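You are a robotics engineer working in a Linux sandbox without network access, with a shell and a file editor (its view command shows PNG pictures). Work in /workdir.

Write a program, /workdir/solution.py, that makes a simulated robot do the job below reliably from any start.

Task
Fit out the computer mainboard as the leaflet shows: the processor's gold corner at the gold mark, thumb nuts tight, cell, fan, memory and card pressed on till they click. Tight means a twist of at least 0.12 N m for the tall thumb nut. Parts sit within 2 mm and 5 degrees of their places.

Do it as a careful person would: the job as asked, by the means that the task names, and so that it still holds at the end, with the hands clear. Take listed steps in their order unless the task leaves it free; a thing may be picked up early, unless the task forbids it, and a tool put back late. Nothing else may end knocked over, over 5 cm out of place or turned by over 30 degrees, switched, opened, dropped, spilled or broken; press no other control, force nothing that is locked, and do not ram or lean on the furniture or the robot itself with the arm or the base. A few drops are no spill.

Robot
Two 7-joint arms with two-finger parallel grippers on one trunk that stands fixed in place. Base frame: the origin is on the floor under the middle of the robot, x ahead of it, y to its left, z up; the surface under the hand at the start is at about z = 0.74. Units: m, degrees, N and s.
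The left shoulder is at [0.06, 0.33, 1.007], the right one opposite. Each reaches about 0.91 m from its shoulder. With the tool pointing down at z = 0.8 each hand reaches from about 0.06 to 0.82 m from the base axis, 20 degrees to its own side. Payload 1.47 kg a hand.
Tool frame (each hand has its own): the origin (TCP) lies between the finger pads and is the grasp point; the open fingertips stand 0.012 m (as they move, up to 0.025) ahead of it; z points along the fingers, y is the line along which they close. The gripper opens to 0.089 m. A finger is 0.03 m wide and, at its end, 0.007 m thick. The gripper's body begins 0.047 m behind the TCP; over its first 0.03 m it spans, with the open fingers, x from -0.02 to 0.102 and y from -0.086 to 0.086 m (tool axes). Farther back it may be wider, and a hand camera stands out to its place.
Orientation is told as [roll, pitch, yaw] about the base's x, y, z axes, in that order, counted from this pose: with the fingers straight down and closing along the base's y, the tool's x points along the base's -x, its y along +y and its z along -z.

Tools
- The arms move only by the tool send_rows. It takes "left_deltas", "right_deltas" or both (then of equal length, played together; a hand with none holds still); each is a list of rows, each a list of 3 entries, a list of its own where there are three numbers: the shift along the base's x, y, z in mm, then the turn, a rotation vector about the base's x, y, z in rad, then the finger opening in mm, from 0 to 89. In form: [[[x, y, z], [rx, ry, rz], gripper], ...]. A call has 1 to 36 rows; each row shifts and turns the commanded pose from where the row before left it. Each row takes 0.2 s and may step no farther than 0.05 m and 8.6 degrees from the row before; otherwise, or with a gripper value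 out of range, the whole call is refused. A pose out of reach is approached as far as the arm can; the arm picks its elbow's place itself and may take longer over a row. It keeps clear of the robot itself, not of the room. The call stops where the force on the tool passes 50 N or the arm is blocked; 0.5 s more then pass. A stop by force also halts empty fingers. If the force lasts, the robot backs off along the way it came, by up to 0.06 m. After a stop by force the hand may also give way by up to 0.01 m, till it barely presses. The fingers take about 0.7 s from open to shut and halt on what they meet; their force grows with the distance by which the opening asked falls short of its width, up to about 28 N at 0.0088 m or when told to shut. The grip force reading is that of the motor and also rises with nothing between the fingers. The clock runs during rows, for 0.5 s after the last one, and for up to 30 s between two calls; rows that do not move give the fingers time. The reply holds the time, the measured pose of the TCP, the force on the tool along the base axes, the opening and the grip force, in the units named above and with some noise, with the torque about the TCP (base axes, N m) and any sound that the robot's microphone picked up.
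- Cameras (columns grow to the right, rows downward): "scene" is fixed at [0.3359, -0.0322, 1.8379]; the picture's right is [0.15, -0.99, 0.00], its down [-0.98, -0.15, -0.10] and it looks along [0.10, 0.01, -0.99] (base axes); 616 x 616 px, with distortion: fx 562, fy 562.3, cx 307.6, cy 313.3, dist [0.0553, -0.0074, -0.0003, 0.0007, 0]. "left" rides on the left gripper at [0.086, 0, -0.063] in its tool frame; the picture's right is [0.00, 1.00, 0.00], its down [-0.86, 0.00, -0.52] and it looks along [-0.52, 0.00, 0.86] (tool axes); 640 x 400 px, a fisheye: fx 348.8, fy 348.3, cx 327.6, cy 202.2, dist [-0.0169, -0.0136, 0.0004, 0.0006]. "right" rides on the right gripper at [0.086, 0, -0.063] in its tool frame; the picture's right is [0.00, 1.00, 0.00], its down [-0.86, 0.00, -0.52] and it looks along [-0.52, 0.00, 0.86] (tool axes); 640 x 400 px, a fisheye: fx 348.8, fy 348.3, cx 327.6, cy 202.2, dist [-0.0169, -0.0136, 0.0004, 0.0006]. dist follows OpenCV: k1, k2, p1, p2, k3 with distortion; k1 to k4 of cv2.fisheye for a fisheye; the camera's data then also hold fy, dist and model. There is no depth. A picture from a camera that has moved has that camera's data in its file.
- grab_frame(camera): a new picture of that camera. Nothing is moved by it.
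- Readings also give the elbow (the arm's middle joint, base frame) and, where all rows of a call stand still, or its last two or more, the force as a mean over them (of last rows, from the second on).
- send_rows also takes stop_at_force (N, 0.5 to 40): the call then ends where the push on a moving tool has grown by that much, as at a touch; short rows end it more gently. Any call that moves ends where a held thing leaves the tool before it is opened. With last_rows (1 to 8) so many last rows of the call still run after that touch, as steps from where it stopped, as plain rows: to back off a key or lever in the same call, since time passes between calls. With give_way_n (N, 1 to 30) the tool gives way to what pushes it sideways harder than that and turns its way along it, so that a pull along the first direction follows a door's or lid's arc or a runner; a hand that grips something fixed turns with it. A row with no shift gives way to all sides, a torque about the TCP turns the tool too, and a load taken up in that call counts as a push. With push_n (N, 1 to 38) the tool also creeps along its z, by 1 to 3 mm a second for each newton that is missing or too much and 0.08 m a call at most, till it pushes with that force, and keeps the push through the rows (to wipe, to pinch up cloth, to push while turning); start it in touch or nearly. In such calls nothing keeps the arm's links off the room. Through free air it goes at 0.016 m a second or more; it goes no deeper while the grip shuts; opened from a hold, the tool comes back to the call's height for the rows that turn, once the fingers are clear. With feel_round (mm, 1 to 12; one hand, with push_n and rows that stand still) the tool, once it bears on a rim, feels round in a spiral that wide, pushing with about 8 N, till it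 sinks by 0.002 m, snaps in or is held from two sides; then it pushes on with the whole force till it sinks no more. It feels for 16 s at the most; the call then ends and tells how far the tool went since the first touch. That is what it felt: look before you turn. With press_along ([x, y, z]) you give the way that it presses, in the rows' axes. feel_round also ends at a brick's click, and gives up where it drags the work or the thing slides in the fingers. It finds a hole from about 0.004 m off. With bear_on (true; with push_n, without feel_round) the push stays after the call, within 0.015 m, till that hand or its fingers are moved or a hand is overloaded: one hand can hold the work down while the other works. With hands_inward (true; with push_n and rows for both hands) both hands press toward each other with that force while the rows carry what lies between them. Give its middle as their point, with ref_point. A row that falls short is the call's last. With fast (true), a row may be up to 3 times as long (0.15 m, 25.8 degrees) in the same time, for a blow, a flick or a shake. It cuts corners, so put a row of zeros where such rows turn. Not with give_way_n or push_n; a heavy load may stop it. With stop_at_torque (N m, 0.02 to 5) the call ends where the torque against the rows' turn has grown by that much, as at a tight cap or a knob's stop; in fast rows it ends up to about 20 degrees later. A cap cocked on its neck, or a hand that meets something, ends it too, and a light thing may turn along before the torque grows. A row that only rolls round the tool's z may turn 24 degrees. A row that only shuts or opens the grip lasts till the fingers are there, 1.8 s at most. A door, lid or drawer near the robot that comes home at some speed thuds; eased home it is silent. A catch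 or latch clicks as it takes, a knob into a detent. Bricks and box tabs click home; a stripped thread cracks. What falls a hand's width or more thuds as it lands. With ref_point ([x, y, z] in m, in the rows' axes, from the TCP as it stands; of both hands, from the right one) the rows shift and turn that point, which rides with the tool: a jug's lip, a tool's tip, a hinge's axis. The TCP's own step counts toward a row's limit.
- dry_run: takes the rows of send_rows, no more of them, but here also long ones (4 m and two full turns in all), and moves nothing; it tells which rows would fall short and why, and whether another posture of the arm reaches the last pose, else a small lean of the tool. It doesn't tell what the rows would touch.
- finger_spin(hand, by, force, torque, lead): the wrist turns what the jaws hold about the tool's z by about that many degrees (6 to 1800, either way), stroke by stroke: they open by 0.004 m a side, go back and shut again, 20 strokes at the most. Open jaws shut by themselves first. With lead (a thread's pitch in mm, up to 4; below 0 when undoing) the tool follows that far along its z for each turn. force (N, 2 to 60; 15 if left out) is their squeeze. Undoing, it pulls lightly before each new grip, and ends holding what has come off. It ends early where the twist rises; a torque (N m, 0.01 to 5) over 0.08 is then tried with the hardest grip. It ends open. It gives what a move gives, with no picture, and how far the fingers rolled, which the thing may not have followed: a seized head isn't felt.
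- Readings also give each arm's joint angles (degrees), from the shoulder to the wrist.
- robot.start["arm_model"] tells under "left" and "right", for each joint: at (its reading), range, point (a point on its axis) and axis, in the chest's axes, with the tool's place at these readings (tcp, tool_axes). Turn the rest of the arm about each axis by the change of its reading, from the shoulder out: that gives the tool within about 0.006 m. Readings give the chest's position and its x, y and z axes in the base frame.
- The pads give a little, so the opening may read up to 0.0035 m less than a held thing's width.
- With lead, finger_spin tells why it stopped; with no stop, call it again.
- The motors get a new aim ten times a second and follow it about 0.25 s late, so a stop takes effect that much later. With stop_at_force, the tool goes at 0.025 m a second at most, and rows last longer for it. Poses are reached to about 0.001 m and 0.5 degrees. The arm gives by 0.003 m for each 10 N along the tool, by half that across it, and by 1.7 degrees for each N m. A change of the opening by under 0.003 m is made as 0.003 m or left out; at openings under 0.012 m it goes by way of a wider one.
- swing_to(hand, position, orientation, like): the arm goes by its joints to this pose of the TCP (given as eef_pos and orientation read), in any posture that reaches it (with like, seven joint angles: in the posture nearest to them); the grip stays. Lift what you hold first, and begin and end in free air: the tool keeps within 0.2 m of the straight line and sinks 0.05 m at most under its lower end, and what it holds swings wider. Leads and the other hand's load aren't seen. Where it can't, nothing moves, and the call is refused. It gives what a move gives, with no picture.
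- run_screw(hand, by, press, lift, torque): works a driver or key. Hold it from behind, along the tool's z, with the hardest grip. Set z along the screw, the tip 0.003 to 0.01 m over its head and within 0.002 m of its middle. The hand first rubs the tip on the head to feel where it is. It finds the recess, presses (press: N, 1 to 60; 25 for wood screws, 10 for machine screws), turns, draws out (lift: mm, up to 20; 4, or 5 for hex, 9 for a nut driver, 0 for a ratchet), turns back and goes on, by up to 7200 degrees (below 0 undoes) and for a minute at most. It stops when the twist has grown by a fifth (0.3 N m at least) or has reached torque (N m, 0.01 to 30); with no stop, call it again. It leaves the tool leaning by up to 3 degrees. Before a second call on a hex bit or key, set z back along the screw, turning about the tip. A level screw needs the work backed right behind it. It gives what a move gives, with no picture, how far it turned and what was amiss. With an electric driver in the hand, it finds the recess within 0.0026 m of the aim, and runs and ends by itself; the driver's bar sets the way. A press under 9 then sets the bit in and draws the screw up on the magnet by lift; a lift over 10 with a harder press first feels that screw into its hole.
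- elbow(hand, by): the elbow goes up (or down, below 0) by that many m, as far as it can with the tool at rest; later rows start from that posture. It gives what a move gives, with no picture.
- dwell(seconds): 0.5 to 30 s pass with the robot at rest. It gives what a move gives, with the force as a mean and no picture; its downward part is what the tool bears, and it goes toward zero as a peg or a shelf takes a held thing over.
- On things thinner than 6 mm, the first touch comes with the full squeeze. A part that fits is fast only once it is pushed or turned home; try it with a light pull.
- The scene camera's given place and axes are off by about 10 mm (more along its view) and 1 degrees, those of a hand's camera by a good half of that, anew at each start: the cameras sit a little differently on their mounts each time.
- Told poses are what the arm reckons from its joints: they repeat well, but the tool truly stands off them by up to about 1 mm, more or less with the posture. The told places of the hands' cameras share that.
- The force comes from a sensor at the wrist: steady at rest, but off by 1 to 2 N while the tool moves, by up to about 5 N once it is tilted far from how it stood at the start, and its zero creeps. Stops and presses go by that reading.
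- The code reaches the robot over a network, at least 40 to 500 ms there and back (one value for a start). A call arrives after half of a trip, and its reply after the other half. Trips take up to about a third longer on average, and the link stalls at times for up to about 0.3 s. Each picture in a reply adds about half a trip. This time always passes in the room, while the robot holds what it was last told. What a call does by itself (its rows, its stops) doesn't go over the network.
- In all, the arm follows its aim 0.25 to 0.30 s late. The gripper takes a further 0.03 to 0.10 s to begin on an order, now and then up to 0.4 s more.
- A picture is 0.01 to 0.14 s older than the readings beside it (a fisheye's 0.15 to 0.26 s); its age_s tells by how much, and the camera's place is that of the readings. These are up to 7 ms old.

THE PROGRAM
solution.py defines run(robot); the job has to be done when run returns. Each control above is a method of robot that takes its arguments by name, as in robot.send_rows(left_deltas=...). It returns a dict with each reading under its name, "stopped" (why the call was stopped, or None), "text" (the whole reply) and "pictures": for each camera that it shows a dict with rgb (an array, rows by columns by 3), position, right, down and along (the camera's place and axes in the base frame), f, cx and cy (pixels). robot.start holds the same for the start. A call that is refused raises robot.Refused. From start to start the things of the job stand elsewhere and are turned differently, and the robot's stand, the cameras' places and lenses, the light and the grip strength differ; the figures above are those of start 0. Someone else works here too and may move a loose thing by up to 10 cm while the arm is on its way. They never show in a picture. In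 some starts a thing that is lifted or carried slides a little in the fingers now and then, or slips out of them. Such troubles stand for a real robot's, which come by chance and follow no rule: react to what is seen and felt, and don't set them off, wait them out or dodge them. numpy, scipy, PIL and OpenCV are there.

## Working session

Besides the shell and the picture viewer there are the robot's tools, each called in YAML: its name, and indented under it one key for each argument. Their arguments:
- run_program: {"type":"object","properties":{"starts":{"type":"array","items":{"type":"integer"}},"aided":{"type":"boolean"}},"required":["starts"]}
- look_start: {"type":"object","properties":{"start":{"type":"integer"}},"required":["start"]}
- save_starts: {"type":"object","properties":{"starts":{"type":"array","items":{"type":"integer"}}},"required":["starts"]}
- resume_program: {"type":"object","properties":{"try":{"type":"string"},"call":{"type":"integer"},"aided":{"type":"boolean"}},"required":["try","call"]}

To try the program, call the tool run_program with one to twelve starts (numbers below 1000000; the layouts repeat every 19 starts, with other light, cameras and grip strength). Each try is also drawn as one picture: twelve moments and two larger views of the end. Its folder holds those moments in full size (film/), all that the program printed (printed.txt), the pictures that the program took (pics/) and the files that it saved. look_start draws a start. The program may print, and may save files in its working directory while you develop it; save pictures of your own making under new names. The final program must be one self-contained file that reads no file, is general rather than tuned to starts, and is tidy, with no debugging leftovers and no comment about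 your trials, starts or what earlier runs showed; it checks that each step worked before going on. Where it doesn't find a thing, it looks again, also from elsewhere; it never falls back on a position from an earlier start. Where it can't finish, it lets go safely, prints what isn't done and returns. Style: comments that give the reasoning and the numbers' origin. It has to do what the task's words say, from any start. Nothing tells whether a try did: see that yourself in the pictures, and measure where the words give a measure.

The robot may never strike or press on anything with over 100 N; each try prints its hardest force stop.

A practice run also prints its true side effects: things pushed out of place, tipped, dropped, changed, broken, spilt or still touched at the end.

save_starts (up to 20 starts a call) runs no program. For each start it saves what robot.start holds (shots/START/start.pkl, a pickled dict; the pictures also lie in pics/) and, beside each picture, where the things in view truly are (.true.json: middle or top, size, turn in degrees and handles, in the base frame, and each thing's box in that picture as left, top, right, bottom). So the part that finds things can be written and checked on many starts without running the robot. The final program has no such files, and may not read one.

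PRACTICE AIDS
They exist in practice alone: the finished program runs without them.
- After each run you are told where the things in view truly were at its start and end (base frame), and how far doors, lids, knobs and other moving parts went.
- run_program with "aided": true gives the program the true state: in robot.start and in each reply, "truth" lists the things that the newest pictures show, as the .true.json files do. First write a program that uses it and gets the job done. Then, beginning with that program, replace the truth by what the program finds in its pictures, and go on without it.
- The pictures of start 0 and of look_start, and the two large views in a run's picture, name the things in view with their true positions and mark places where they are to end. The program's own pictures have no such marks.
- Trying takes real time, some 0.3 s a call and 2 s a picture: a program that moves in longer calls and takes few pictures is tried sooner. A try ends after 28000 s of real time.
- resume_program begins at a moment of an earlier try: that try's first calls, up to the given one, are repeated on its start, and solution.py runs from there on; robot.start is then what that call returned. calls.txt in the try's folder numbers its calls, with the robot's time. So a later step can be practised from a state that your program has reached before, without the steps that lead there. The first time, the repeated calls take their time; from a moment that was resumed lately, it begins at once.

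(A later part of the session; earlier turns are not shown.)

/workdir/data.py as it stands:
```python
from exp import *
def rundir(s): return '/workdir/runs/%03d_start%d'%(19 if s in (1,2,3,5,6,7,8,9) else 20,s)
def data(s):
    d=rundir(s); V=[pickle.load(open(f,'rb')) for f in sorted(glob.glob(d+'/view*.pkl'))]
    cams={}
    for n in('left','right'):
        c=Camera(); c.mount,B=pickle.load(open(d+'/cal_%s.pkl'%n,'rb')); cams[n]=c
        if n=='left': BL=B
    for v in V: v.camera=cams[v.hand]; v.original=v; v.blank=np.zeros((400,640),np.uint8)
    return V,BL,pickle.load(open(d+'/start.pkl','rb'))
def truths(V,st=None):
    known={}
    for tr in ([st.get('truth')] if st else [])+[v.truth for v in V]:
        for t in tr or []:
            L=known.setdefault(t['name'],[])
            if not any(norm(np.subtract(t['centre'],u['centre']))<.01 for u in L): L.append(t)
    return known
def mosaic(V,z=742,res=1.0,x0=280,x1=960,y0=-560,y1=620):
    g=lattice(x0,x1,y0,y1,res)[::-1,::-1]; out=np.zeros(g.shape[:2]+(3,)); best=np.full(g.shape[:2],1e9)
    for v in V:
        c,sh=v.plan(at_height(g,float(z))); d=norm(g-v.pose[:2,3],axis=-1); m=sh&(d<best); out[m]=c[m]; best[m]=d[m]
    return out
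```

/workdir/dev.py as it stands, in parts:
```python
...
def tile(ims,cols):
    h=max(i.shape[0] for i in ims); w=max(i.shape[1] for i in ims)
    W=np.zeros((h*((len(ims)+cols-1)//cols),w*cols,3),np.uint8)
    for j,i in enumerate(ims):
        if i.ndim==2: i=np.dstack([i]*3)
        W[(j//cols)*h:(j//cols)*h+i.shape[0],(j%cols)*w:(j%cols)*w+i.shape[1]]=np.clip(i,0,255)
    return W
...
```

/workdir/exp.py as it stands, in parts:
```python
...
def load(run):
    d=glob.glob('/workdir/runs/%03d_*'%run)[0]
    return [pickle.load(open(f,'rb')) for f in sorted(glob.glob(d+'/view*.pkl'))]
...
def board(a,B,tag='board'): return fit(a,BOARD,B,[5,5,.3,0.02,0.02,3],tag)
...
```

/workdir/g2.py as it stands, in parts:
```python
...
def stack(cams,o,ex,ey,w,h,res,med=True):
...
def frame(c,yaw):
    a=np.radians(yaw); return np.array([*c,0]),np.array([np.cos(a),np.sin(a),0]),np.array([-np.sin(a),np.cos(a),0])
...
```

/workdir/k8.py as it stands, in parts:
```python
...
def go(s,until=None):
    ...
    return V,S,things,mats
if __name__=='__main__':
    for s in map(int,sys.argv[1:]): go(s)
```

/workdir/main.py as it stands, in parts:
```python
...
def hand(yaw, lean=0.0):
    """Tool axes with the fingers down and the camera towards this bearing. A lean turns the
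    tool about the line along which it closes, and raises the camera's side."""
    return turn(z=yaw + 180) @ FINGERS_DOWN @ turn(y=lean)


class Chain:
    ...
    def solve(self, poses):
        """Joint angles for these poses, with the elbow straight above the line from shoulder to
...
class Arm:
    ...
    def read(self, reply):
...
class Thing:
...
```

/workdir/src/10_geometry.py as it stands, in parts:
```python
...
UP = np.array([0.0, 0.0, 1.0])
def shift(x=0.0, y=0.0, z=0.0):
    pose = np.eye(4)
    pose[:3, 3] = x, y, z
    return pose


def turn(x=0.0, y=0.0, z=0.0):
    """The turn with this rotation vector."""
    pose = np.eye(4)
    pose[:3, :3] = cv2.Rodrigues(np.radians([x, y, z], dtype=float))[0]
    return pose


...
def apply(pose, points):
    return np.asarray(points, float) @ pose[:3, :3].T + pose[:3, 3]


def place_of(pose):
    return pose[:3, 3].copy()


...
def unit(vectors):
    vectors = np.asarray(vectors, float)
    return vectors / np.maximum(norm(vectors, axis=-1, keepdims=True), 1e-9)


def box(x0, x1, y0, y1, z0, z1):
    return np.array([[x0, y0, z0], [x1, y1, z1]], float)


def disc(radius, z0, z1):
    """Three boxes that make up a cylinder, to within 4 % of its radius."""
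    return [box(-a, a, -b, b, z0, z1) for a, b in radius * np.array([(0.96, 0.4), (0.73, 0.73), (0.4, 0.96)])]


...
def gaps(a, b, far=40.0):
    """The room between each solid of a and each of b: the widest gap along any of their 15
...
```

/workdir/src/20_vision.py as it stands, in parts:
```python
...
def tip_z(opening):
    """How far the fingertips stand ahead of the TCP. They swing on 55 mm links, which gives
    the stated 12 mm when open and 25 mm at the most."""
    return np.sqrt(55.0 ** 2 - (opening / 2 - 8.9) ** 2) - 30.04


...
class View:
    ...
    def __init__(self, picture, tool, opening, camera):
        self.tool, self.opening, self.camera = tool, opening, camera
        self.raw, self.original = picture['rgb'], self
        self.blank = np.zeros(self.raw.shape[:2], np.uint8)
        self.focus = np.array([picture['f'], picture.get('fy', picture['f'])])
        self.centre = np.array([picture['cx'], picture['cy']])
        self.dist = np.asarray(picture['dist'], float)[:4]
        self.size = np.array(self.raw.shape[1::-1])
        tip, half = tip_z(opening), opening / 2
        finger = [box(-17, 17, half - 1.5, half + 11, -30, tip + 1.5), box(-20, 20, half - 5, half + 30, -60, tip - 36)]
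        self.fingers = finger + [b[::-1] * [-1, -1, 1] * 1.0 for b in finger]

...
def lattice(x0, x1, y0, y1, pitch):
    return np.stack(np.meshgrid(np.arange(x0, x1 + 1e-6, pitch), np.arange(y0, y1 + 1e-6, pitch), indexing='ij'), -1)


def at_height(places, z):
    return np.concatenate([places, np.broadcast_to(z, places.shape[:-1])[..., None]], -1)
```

View /workdir/v/c.png

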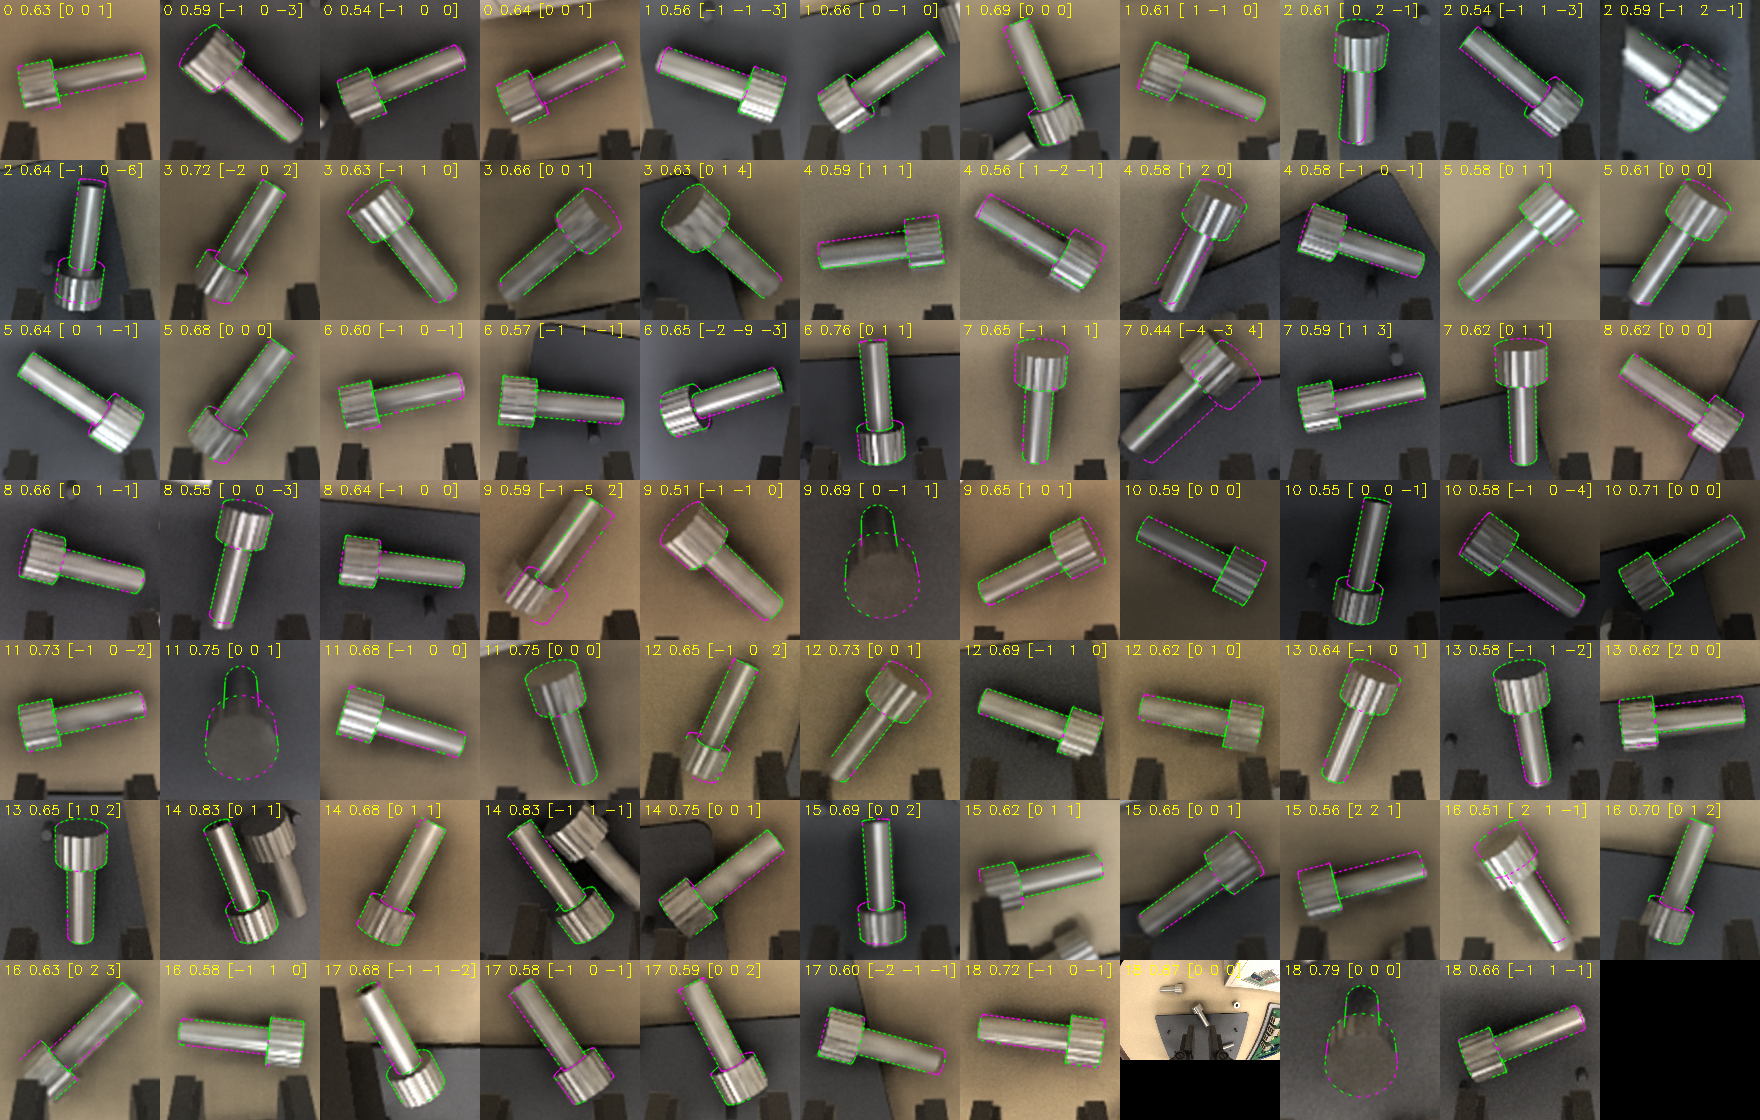

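```bash
cd /workdir; cat > src/60_grips.py <<'E'


# ---------------------------------------------------------------------------
# Ways to hold the parts
# ---------------------------------------------------------------------------


def gripper(opening, width=None):
    """The hand as boxes in the tool's frame, for all openings between these two."""
    width = opening if width is None else width
    tip, inner, outer = max(tip_z(opening), tip_z(width)), width / 2, opening / 2
    finger = [box(-16, 16, inner, outer + 7, tip - 6, tip), box(-16, 16, inner, outer + 14, tip - 48, tip - 6),
              box(-20, 20, inner, outer + 45, -65, -25)]
    body = [box(-20, 20, -52, 52, -65, -47), box(-38, 38, -52, 52, -130, -65), box(30, 106, -22, 22, -130, -47),
            box(-45, 45, -45, 45, -290, -130)]
    return finger + [b[::-1] * [-1, -1, 1] if False else np.array([b[0] * [1, 0, 1] - b[1] * [0, 1, 0], b[1] * [1, 0, 1] - b[0] * [0, 1, 0]]) for b in finger] + body


# What a grip is good for: fitting the part, offering it to the other hand, or only shifting it.
FIT, OFFER, SHIFT = range(3)


class Grip:
    """The tool's pose in a part's frame. The jaws come in open by the play beyond the part's
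    width. With feel, the fingertips go down till they touch, as there is little to take."""

    def __init__(self, pose, width, play, use, cost, feel):
        self.pose, self.width, self.play, self.use, self.cost, self.feel = pose, width, play, use, cost, feel
        self.open, self.release = width + play, width + min(play, 7)
        self.shut = max(width - 10, 0)  # 8.8 mm short of the width gives the full force


def pinches(frame, yaws, leans, width, rise, play=12, use=FIT, cost=0.0, feel=False):
    """Grips from above the frame, with the lowest corner of the pads at the height of its origin.
    Leaning lengthens the arm's reach, but the pads then overlap the part, which rises above their
    corner, only in a wedge. That wedge's centre is put over the origin."""
    for yaw, lean in itertools.product(yaws, leans):
        ahead = np.clip(rise / 3 / np.tan(np.radians(lean + 1e-3)), 4, 15)
        pose = frame @ turn(z=yaw) @ shift(x=-ahead) @ hand(0, lean) @ shift(15, 0, -tip_z(width))
        yield Grip(pose, width, play, use, cost + lean / 8, feel)


LEANS = 0, 8, 16, 24, 32, 40
ALONG_X, ALONG_Y, ALL_ROUND = (0, 180), (90, 270), (0, 90, 180, 270)
NUT_SIDE, CARD_FACE, CARD_BACK = turn(y=-90), turn(x=-90), turn(x=90)
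GRIPS = {
    # By its lid, with the fingertips on the green rim, so that they stay clear of the socket.
    PROCESSOR: [*pinches(shift(z=1.7), ALL_ROUND, LEANS[:3], 30.2, 2.7, play=4, feel=True)],
    CELL: [*pinches(shift(z=0.5), [0], LEANS[:2], 20, 2.7)],
    SPACER: [*pinches(shift(z=5), [0], LEANS, 12, 7), *pinches(shift(z=8), [0], LEANS[:2], 12, 4, play=6, cost=4)],
    SINK: [*pinches(shift(z=16), (0, 90), LEANS[:4], 55.5, 17, play=14)],
    # The knob is taken above the heat sink's pins. A lying nut is taken by its shaft, or failing
    # that by its knob or end to end, to be laid down at a better place.
    NUT: [*pinches(shift(z=35.5), [0], LEANS[:4], 17.7, 9.5, play=8.5),
          *pinches(shift(z=10) @ NUT_SIDE @ shift(z=-3.8), ALONG_X, LEANS, 9.8, 8.7, 16, OFFER, feel=True),
          *pinches(shift(z=16) @ NUT_SIDE @ shift(z=-3.8), ALONG_X, LEANS, 9.8, 8.7, 12, OFFER, 1, feel=True),
          *pinches(shift(z=39) @ NUT_SIDE @ shift(z=-4), ALONG_X, LEANS, 17.7, 12, 12, SHIFT),
          *pinches(shift(z=22.5) @ NUT_SIDE @ shift(z=-2.5), ALONG_Y, LEANS, 45, 7, 14, SHIFT)],
    FAN: [*pinches(shift(z=3), [0], LEANS[:4], 55.8, 12, play=16)],
    # Only the thin ends of the fingers fit between two sticks on the board.
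    STICK: [*pinches(shift(z=25), ALONG_Y, LEANS[:4], 6.8, 8.5, play=14),
            *pinches(shift(z=28), ALONG_Y, LEANS[:4], 6.8, 5.5, play=14, cost=0.5)],
    # The card is fitted by its cooler and picked up by its port or, face down, by its edges.
    CARD: [*pinches(shift(8.3, 3.85, 35), ALONG_X, LEANS[:3], 9.3, 13, play=16),
           *pinches(shift(-47.6, 2.8, 30.6) @ CARD_FACE, ALONG_Y, LEANS[:4], 19.4, 11, 12, OFFER),
           *pinches(shift(-39, 4, 30.6) @ CARD_FACE, ALONG_X, LEANS[:1], 17.1, 9, 12, OFFER, 2),
           *pinches(shift(8.3, 3, 34.2) @ CARD_FACE, ALONG_X, LEANS[:4], 27.9, 5.5, 12, SHIFT),
           *pinches(shift(8.3, 3.2, 34.2) @ CARD_FACE, ALONG_Y, LEANS[:4], 35.8, 5.3, 10, SHIFT),
           *pinches(shift(-38, 4.5, 26.2) @ CARD_BACK, ALONG_X, LEANS[:1], 52.4, 5, 14, OFFER)],
}
E
python - <<'E'
p='/workdir/src/60_grips.py'; s=open(p).read()
a=s.index("    return finger + [b[::-1]"); b=s.index("\n\n\n# What a grip")
s=s[:a]+"    return finger + [opposite(b) for b in finger] + body"+s[b:]
open(p,'w').write(s)
p='/workdir/src/10_geometry.py'; s=open(p).read()
s=s.replace("def disc(",'''def opposite(corners):
    """A box turned half round the z axis."""
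    return np.sort(corners * [-1, -1, 1], axis=0)


def disc(''')
open(p,'w').write(s)
p='/workdir/src/20_vision.py'; s=open(p).read()
s=s.replace("[b[::-1] * [-1, -1, 1] * 1.0 for b in finger]","[opposite(b) for b in finger]")
open(p,'w').write(s)
E
cat > src/70_plan.py <<'E'


# ---------------------------------------------------------------------------
# What is where, and how a part gets to its place
# ---------------------------------------------------------------------------

HOVER = 45.0  # from this high over a grip, the camera sees the part past the fingertips


class Scene:
    def __init__(self):
        self.table = TABLE_Z
        self.board = None
        self.things = []  # all that lies about
        self.mounted = []  # the kind of each fitted part, and its pose on the board

    def fitted(self):
        return [Thing(kind, self.board @ place) for kind, place in self.mounted]

    def known(self, but=None):
        return [Thing(MAINBOARD, self.board), *self.fitted(), *(thing for thing in self.things if thing is not but)]

    def solids(self, but=None):
        table = solids(shift(z=self.table), [box(-2000, 2000, -2000, 2000, -1000, 0)])
        return np.concatenate([table, *(thing.solids for thing in self.known(but))])

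    def floor(self, place):
        """The height of the table, mat or pedestal at this place. Pegs and clips carry nothing."""
        z = self.table
        for mat in (thing for thing in self.things if thing.kind in MATS):
            x, y, _ = apply(inv(mat.pose), [*place[:2], self.table])
            for low, high in mat.kind.shape.boxes:
                if min((high - low)[:2]) > 11 and low[0] - 2 < x < high[0] + 2 and low[1] - 2 < y < high[1] + 2:
                    z = max(z, self.table + high[2])
        return z


def effort(arm, tools, boxes, obstacles):
    """How awkward each of these tool poses is for work from above; infinite where impossible."""
    cost = np.full(len(tools), np.inf)
    upright = np.flatnonzero((tools[:, 2, 2] < -0.65) & (np.abs(tools[:, 2, 1]) < 0.25))
    if not len(upright):
        return cost
    tools = tools[upright]
    # The arm also has to come in from above, and to have some reach left for corrections.
    above = tools.copy()
    above[:, :3, 3] += 6 * unit((tools[:, :3, 3] - arm.chain.shoulder) * [1, 1, 0]) + HOVER * UP
    joints = arm.chain.solve([tools, above]).reshape(2, -1, 7)
    stretched = np.maximum(40 - joints[..., 3].min(0), 0) / 15
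    wound_up = np.maximum(np.abs(joints[0, :, 6]) - 100, 0) / 50
    room = gaps(solids(tools, boxes), obstacles, 6).min(1)
    tight = np.where(room.min(1) < 0, np.inf, np.sum((6 - room) ** 2, 1) / 10)
    cost[upright] = np.nan_to_num(stretched + wound_up + tight + 15 * np.abs(tools[:, 2, 1]), nan=np.inf, posinf=np.inf)
    return cost


def choices(arms, kind, poses, grips, obstacles, releasing=False):
    """For each arm and grip that can do it, the least effort to hold a part at one of these
    poses, and that pose, turned by whichever of the part's symmetries suits."""
    poses = (np.array(poses)[:, None] @ kind.turns).reshape(-1, 4, 4)
    best = {}
    for arm, grip in itertools.product(arms, grips):
        cost = effort(arm, poses @ grip.pose, gripper(grip.release if releasing else grip.open, grip.width), obstacles)
        if np.isfinite(cost.min()):
            best[arm, grip] = cost.min() + grip.cost, poses[cost.argmin()]
    return best


def meeting(giver, offer, taker, hold, kind, obstacles):
    """The effort of the easiest hand-over, and the part's pose at it as the giver's grip and as
    the taker's counts it. The tools lean equally to both sides, each towards its own arm."""
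    holds = kind.turns @ hold.pose
    between = gaps(solids(holds, gripper(hold.open, hold.width)), solids(offer.pose, gripper(offer.open, offer.width)), 10)
    room = between.min((1, 2))
    best = np.inf, None, None
    if room.max() < 2:
        return best
    own, other = offer.pose[:3, 2], holds[:, :3, 2]
    down, across = unit(own + other), unit(own - other) * (1 if giver.name == 'right' else -1)
    upright = np.tile(np.eye(4), (len(holds), 1, 1))
    upright[:, :3, :3] = np.stack([np.cross(across, -down), across, -down], 1)
    upright[:, :3, 3] = -np.einsum('nij,nj->ni', upright[:, :3, :3], (holds[:, :3, 3] + place_of(offer.pose)) / 2)
    # Before the board's near edge both arms reach well, and nothing would fall on the board.
    for extra, (x, z, yaw) in enumerate(itertools.product((420, 470), (850, 900), (0, 25, -25))):
        poses = shift(x, 0, z) @ turn(z=yaw) @ upright
        cost = np.where(room < 2, np.inf, (10 - room) / 4 + extra / 10)
        for arm, tools, grip in (giver, poses @ offer.pose, offer), (taker, poses @ holds, hold):
            joints = arm.chain.solve([tools, tools @ shift(z=-80)]).reshape(2, -1, 7)
            cost += np.nan_to_num(np.maximum(np.abs(joints[..., 6]).max(0) - 100, 0) / 50, nan=np.inf)
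            cost[gaps(solids(tools, gripper(grip.open)), obstacles).min((1, 2)) < 20] = np.inf
        if cost.min() < best[0]:
            best = cost.min(), poses[cost.argmin()], poses[cost.argmin()] @ kind.turns[cost.argmin()]
        if best[0] < (10 - room.max()) / 4 + 1:
            break
    return best


class Plan:
    """A part is taken at the start by an arm with a grip, perhaps handed over, and put down at
    the goal: its place on the board if the plan is final, else a better place on the table."""

    def __init__(self, cost, arm, grip, start, goal, handover=None, final=True):
        self.cost, self.arm, self.grip, self.start, self.goal = cost, arm, grip, start, goal
        self.handover, self.final = handover, final


def direct_plan(kind, takes, puts, obstacles):
    """The easiest plan that joins one of the ways to take a part to one of those to fit it."""
    best = Plan(np.inf, *[None] * 4)
    for (arm, grip), (cost, start) in sorted(takes.items(), key=lambda item: item[1][0]):
        for (other, hold), (more, goal) in sorted(puts.items(), key=lambda item: item[1][0]):
            if cost + more >= best.cost:
                break
            if other is arm and hold is grip:
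                best = Plan(cost + more, arm, grip, start, goal)
            elif other is not arm and grip.use == OFFER:
                passing, given, taken = meeting(arm, grip, other, hold, kind, obstacles)
                if cost + more + passing < best.cost:
                    best = Plan(cost + more + passing, arm, grip, start, goal, (other, hold, given, taken))
    return best


def free_spots(scene, but):
    """Places on the table within easy reach of both arms, those with the most room first."""
    spots = at_height(lattice(340, 560, -240, 240, 20).reshape(-1, 2), scene.table)
    probes = solids([shift(*spot) for spot in spots], [box(-1, 1, -1, 1, 1, 3)])
    room = gaps(probes, scene.solids(but)[1:], 90).min((1, 2))
    return spots[np.argsort(norm(spots[:, :2] - (440, 0), axis=1) / 20 - room)]


DETOUR = 8.0  # the effort that putting a part down and taking it anew is worth


def plan_for(scene, arms, thing, places):
    """The easiest plan to get this part to one of these places on the board, or None."""
    kind, obstacles = thing.kind, scene.solids(but=thing)
    grips = GRIPS[kind]
    takes = choices(arms, kind, [thing.pose], grips, obstacles)
    puts = choices(arms, kind, scene.board @ places, [grip for grip in grips if grip.use == FIT], obstacles, True)
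    best = direct_plan(kind, takes, puts, obstacles)
    if kind is not STICK:  # it wouldn't stand on the table
        spot = shift(*free_spots(scene, thing)[0])
        for (arm, grip), (cost, start) in sorted(takes.items(), key=lambda item: item[1][0])[:3]:
            if cost + DETOUR >= best.cost:
                break
            # The part keeps the side up that it has.
            lying = spot @ thing.rest.pose @ inv(thing.pose) @ start
            for yaw in range(0, 360, 45):
                goal = spot @ turn(z=yaw) @ inv(spot) @ lying
                down = effort(arm, np.array([shift(z=0.5) @ goal @ grip.pose]), gripper(grip.open, grip.width), obstacles)[0]
                if cost + down + DETOUR < best.cost:
                    onward = direct_plan(kind, choices(arms, kind, [goal], grips, obstacles), puts, obstacles)
                    if cost + down + onward.cost + DETOUR < best.cost:
                        best = Plan(cost + down + onward.cost + DETOUR, arm, grip, start, goal, final=False)
    return best if np.isfinite(best.cost) else None
E
cat > k16.py <<'E'
# offline plans for all layouts
from k8 import *
import k8
class FakeRobot: pass
PLACES={PROCESSOR:[shift(*SOCKET,3.1)],CELL:[shift(*HOLDER,2.7)],SPACER:[shift(*p,3) for p in STUDS],SINK:[shift(*SOCKET,7.4)],NUT:[shift(*p,13.7) for p in STUDS],FAN:[shift(*SOCKET,41)],STICK:[shift(x,21.4,1) for x in MEMORY_SLOTS],CARD:[shift(-22,CARD_SLOT,0.7)]}
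KS={k.name:k for k in vars(main).values() if isinstance(k,Kind)}
def scene_of(s):
    f='/tmp/scene%d.pkl'%s
    if not os.path.exists(f):
        V,S,things,mats=go(s); pickle.dump([(t.kind.name,t.pose,t.kind.rests.index(t.rest)) for t in things+mats],open(f,'wb'))
    sc=Scene(); sc.table=740.4; A=[Thing(KS[n],p,KS[n].rests[r]) for n,p,r in pickle.load(open(f,'rb'))]
    sc.board=A[0].pose; sc.things=A[1:]
    r=FakeRobot(); r.start=pickle.load(open(rundir(s)+'/start.pkl','rb'))
    return sc,(Arm(r,'left'),Arm(r,'right'))
def gname(kind,g): return 'g%d'%GRIPS[kind].index(g)+'^%.0f'%np.degrees(np.arcsin(min(abs(g.pose[:3,2])[abs(g.pose[:3,2])>1e-3].min() if (abs(g.pose[:3,2])>1e-3).sum()>1 else 0,1)))
def pname(kind,p): return 'NONE' if p is None else '%s%s%s%s %.1f'%(p.arm.name[0].upper(),gname(kind,p.grip),'>'+gname(kind,p.handover[1]) if p.handover else '','' if p.final else '>STAGE',p.cost)
if __name__=='__main__':
  for s in map(int,sys.argv[1:]):
    sc,arms=scene_of(s); o=[]; T=time.time()
    for kind,places in PLACES.items():
        places=list(places); txt=kind.name[-4:]
        for t in [t for t in sc.things if t.kind is kind]:
            p=plan_for(sc,arms,t,np.array(places)); txt+=' '+pname(kind,p)
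            if p and not p.final:
                t.pose=p.goal; p=plan_for(sc,arms,t,np.array(places)); txt+='+'+pname(kind,p)
            i=0 if not p else int(np.argmin([norm(place_of(sc.board@q)-place_of(p.goal)) for q in places]))
            sc.mounted.append((kind,places.pop(i))); sc.things.remove(t); txt+=','
        o.append(txt)
    print(s,' '.join(o),'(%.0fs)'%(time.time()-T),flush=True)
E
export OMP_NUM_THREADS=1; (python k16.py 0 1 4 6 8 10 12 14 16 18 > /tmp/o1 2>&1 &  sleep 1; python k16.py 2 3 5 7 9 11 13 15 17 >/tmp/o2 2>&1; wait); sort -n /tmp/o1 /tmp/o2 | grep -v leafl
```

```text
0 ssor Lg3^0 1.3, cell Lg0^0 1.8, acer Lg0^0 1.8, Lg1^8 5.3, Rg1^8 4.3, sink Rg4^0 0.0,  nut Lg13^24>g0^0 6.9, Lg28^0>STAGE 15.9+Lg11^8>g0^0 2.9, Lg23^8>g1^8 5.6, Lg11^8>g2^16 3.9, fan Lg0^0 3.4, tick Rg0^0 0.6, Rg8^0 6.4, card Rg6^0>g3^0 0.8, (9s)
1 ssor Lg0^0 2.0, cell Lg0^0 1.8, acer Lg0^0 1.7, Lg1^8 4.1, Rg1^8 4.6, Lg0^0 6.9, sink Lg0^0 0.0,  nut Lg19^24>g2^16 14.5, Lg13^24>g0^0 4.6, Lg12^16>g0^0 6.2, Lg35^8>STAGE 11.9+Rg11^8>g0^0 2.9, fan Rg0^0 4.1, tick Rg0^0 0.9, Rg8^0 7.2, card Rg6^0>g3^0 1.1, (9s)
2 ssor Lg4^8 4.0, cell Lg0^0 1.8, acer Lg0^0 2.0, Lg1^8 4.8, Lg2^16 8.6, Lg3^24 10.0, sink Lg5^8 2.0,  nut Lg12^16>g0^0 5.8, Lg16^0>g2^16 9.6, Lg35^8>STAGE 12.9+Rg11^8>g0^0 2.9, Lg8^32>g3^24 9.9, fan Rg2^16 7.3, tick Rg0^0 1.6, Rg8^0 5.6, card Rg6^0>g3^0 0.7, (13s)
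3 ssor Lg3^0 1.3, cell Lg0^0 1.8, acer Lg0^0 1.7, Lg1^8 3.7, Rg1^8 4.6, Lg0^0 6.9, sink Lg0^0 0.0,  nut Lg11^8>g0^0 7.7, Lg5^8>g0^0 5.3, Lg23^8>g1^8 10.0, Lg11^8>g2^16 4.4, fan Lg0^0 3.4, tick Rg0^0 0.7, Rg8^0 7.4, card Rg6^0>g3^0 1.8, (5s)
4 ssor Lg0^0 1.3, cell Lg0^0 1.8, acer Lg0^0 1.7, Rg1^8 3.0, Lg1^8 7.1, Lg3^24 8.9, sink Lg4^0 0.0,  nut Lg11^8>g0^0 3.7, Lg13^24>g0^0 6.3, Lg28^0>STAGE 13.5+Rg11^8>g0^0 2.9, Lg36^16>STAGE 15.7+Rg11^8>g1^8 3.1, fan Rg0^0 3.4, tick Rg0^0 1.2, Rg8^0 5.6, card Rg6^0>g3^0 2.5, (10s)
5 ssor Lg6^0 2.0, cell Lg0^0 1.8, acer Lg0^0 1.4, Lg1^8 3.3, Lg1^8 4.3, Lg1^8 5.9, sink Rg0^0 0.0,  nut Lg12^16>g0^0 3.6, Lg11^8>g0^0 6.0, Lg11^8>g0^0 2.2, Lg6^16>g0^0 8.3, fan Lg0^0 3.4, tick Rg0^0 1.3, Rg8^0 7.5, card Rg6^0>g3^0 0.8, (4s)
6 ssor Lg0^0 1.3, cell Lg0^0 1.8, acer Lg0^0 2.6, Lg0^0 3.6, Rg1^8 4.6, Lg1^8 5.7, sink Lg0^0 0.0,  nut Lg10^0>g0^0 5.3, Lg35^8>STAGE 12.5+Rg11^8>g0^0 2.9, Lg11^8>g1^8 3.1, Lg11^8>g3^24 5.0, fan Rg1^8 6.8, tick Rg0^0 0.7, Rg8^0 5.7, card Rg12^16>g3^0 8.0, (7s)
7 ssor Lg3^0 1.3, cell Lg0^0 1.8, acer Lg0^0 1.7, Lg1^8 5.7, Rg1^8 4.3, Lg0^0 6.6, sink Rg0^0 0.0,  nut Lg4^0>g0^0 4.5, Lg31^24>STAGE 15.4+Rg11^8>g0^0 2.9, Lg5^8>g0^0 5.8, Lg5^8>g1^8 6.7, fan Lg0^0 3.4, tick Rg0^0 0.8, Rg8^0 5.6, card Rg9^24>g3^0 6.6, (8s)
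8 ssor Lg3^0 2.0, cell Lg0^0 1.8, acer Lg0^0 1.7, Lg0^0 3.6, Lg1^8 11.1, Lg1^8 6.2, sink Lg0^0 0.0,  nut Lg37^24>STAGE 15.2+Lg11^8>g0^0 2.9, Lg23^8>g1^8 8.9, Lg5^8>g2^16 8.0, fan Lg0^0 3.4, tick Rg0^0 0.1, Rg8^0 5.5, card Rg33^0>g0^0 3.8, (7s)
9 ssor Lg6^0 2.0, cell Lg0^0 2.5, acer Lg0^0 1.7, Lg2^16 5.4, Lg1^8 4.6, Lg1^8 6.2, sink Lg0^0 0.0,  nut Lg11^8>g0^0 2.1, Lg4^0>g0^0 3.5, Lg11^8>g1^8 2.7, Lg0^0 0.0, fan Rg0^0 3.4, tick NONE, NONE, card Rg10^0>g4^8 2.2, (4s)
10 ssor Lg3^0 1.3, cell Lg0^0 1.8, acer Lg0^0 2.0, Lg1^8 4.1, Lg1^8 5.0, Lg5^40 22.6, sink Lg0^0 0.7,  nut Lg12^16>g0^0 4.7, Lg13^24>g1^8 9.4, Lg4^0>g2^16 7.5, Lg14^32>g3^24 10.1, fan Rg2^16 8.0, tick Rg1^8 2.9, Rg9^8 7.8, card Rg7^8>g3^0 2.1, (5s)
11 ssor Lg3^0 1.3, cell Lg0^0 1.8, acer Lg0^0 2.0, Rg1^8 3.0, Lg1^8 6.4, Lg1^8 7.4, sink Lg0^0 0.0,  nut Lg0^0 0.0, Lg22^0>g0^0 7.8, Lg11^8>g0^0 3.8, Lg43^24>STAGE 23.6+Rg11^8>g1^8 3.1, fan Rg0^0 4.1, tick Rg0^0 1.1, Rg8^0 8.3, card Rg16^0>STAGE 10.2+Rg6^0>g3^0 0.8, (9s)
12 ssor Lg3^0 2.0, cell Lg0^0 1.8, acer Rg0^0 1.7, Rg1^8 3.0, Lg1^8 4.7, Lg1^8 5.7, sink Lg4^0 0.0,  nut Lg11^8>g0^0 3.8, Lg4^0>g0^0 4.7, Rg39^40>STAGE 16.5+Lg11^8>g0^0 2.9, Lg11^8>g1^8 3.1, fan Rg0^0 4.1, tick Rg0^0 1.0, Rg8^0 5.6, card Rg6^0>g3^0 1.5, (8s)
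13 ssor Lg3^0 1.3, cell Lg0^0 1.8, acer Lg0^0 2.0, Lg0^0 3.3, Lg1^8 5.0, Lg2^16 8.6, sink Rg0^0 0.0,  nut Lg28^0>STAGE 17.5+Lg11^8>g0^0 2.9, Lg16^0>g0^0 7.2, Rg10^0>g0^0 4.8, Lg10^0>g0^0 4.1, fan Rg0^0 3.4, tick Rg0^0 0.6, Rg8^0 5.5, card Rg6^0>g3^0 1.6, (9s)
14 ssor Lg0^0 1.3, cell Lg0^0 1.8, acer Lg0^0 1.9, Lg0^0 3.6, Rg1^8 4.6, Lg1^8 5.9, sink Lg4^0 0.0,  nut Lg11^8>g0^0 4.8, Lg11^8>g1^8 4.2, Lg12^16>g1^8 4.4, Lg23^8>g3^24 8.5, fan Lg0^0 4.1, tick Lg0^0 0.4, Rg8^0 5.3, card Rg12^16>g3^0 6.0, (4s)
15 ssor Lg0^0 1.3, cell Lg0^0 1.8, acer Lg0^0 1.7, Lg1^8 4.6, Rg1^8 3.3, Rg1^8 8.4, sink Rg0^0 0.0,  nut Lg25^24>g0^0 9.6, Lg10^0>g0^0 2.5, Lg22^0>g0^0 4.1, NONE, fan Rg0^0 3.4, tick Rg0^0 0.1, Rg8^0 6.2, card Rg7^8>g3^0 4.1, (5s)
16 ssor Lg0^0 1.3, cell Lg0^0 1.8, acer Lg0^0 2.0, Lg0^0 5.2, Rg1^8 4.7, Lg1^8 6.5, sink Lg0^0 0.0,  nut Lg4^0>g0^0 4.6, Lg11^8>g0^0 2.1, Lg12^16>g0^0 2.5, Lg5^8>g1^8 4.9, fan Rg0^0 3.4, tick Rg0^0 0.8, Rg8^0 7.3, card Rg8^16>g3^0 8.4, (5s)
17 ssor Lg0^0 1.3, cell Lg0^0 3.4, acer Lg0^0 2.0, Lg0^0 3.6, Lg1^8 5.0, Lg1^8 6.3, sink Lg0^0 0.0,  nut Lg11^8>g0^0 6.3, Lg6^16>g0^0 8.0, Lg12^16>g1^8 10.3, Lg24^16>g2^16 10.0, fan Rg1^8 6.8, tick Rg0^0 0.9, Rg8^0 5.7, card Rg10^0>g3^0 2.7, (6s)
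18 ssor Lg0^0 2.0, cell Lg0^0 1.8, acer Lg0^0 1.7, Lg2^16 5.7, Rg1^8 4.6, Lg1^8 5.9, sink Lg0^0 0.0,  nut Lg0^0 0.0, Lg23^8>g1^8 12.0, Lg11^8>g1^8 8.4, Lg11^8>g1^8 4.5, fan Lg0^0 4.4, tick Rg0^0 0.6, Rg8^0 4.9, card Rg21^8>STAGE 11.9+Rg6^0>g3^0 0.7, (6s)
```

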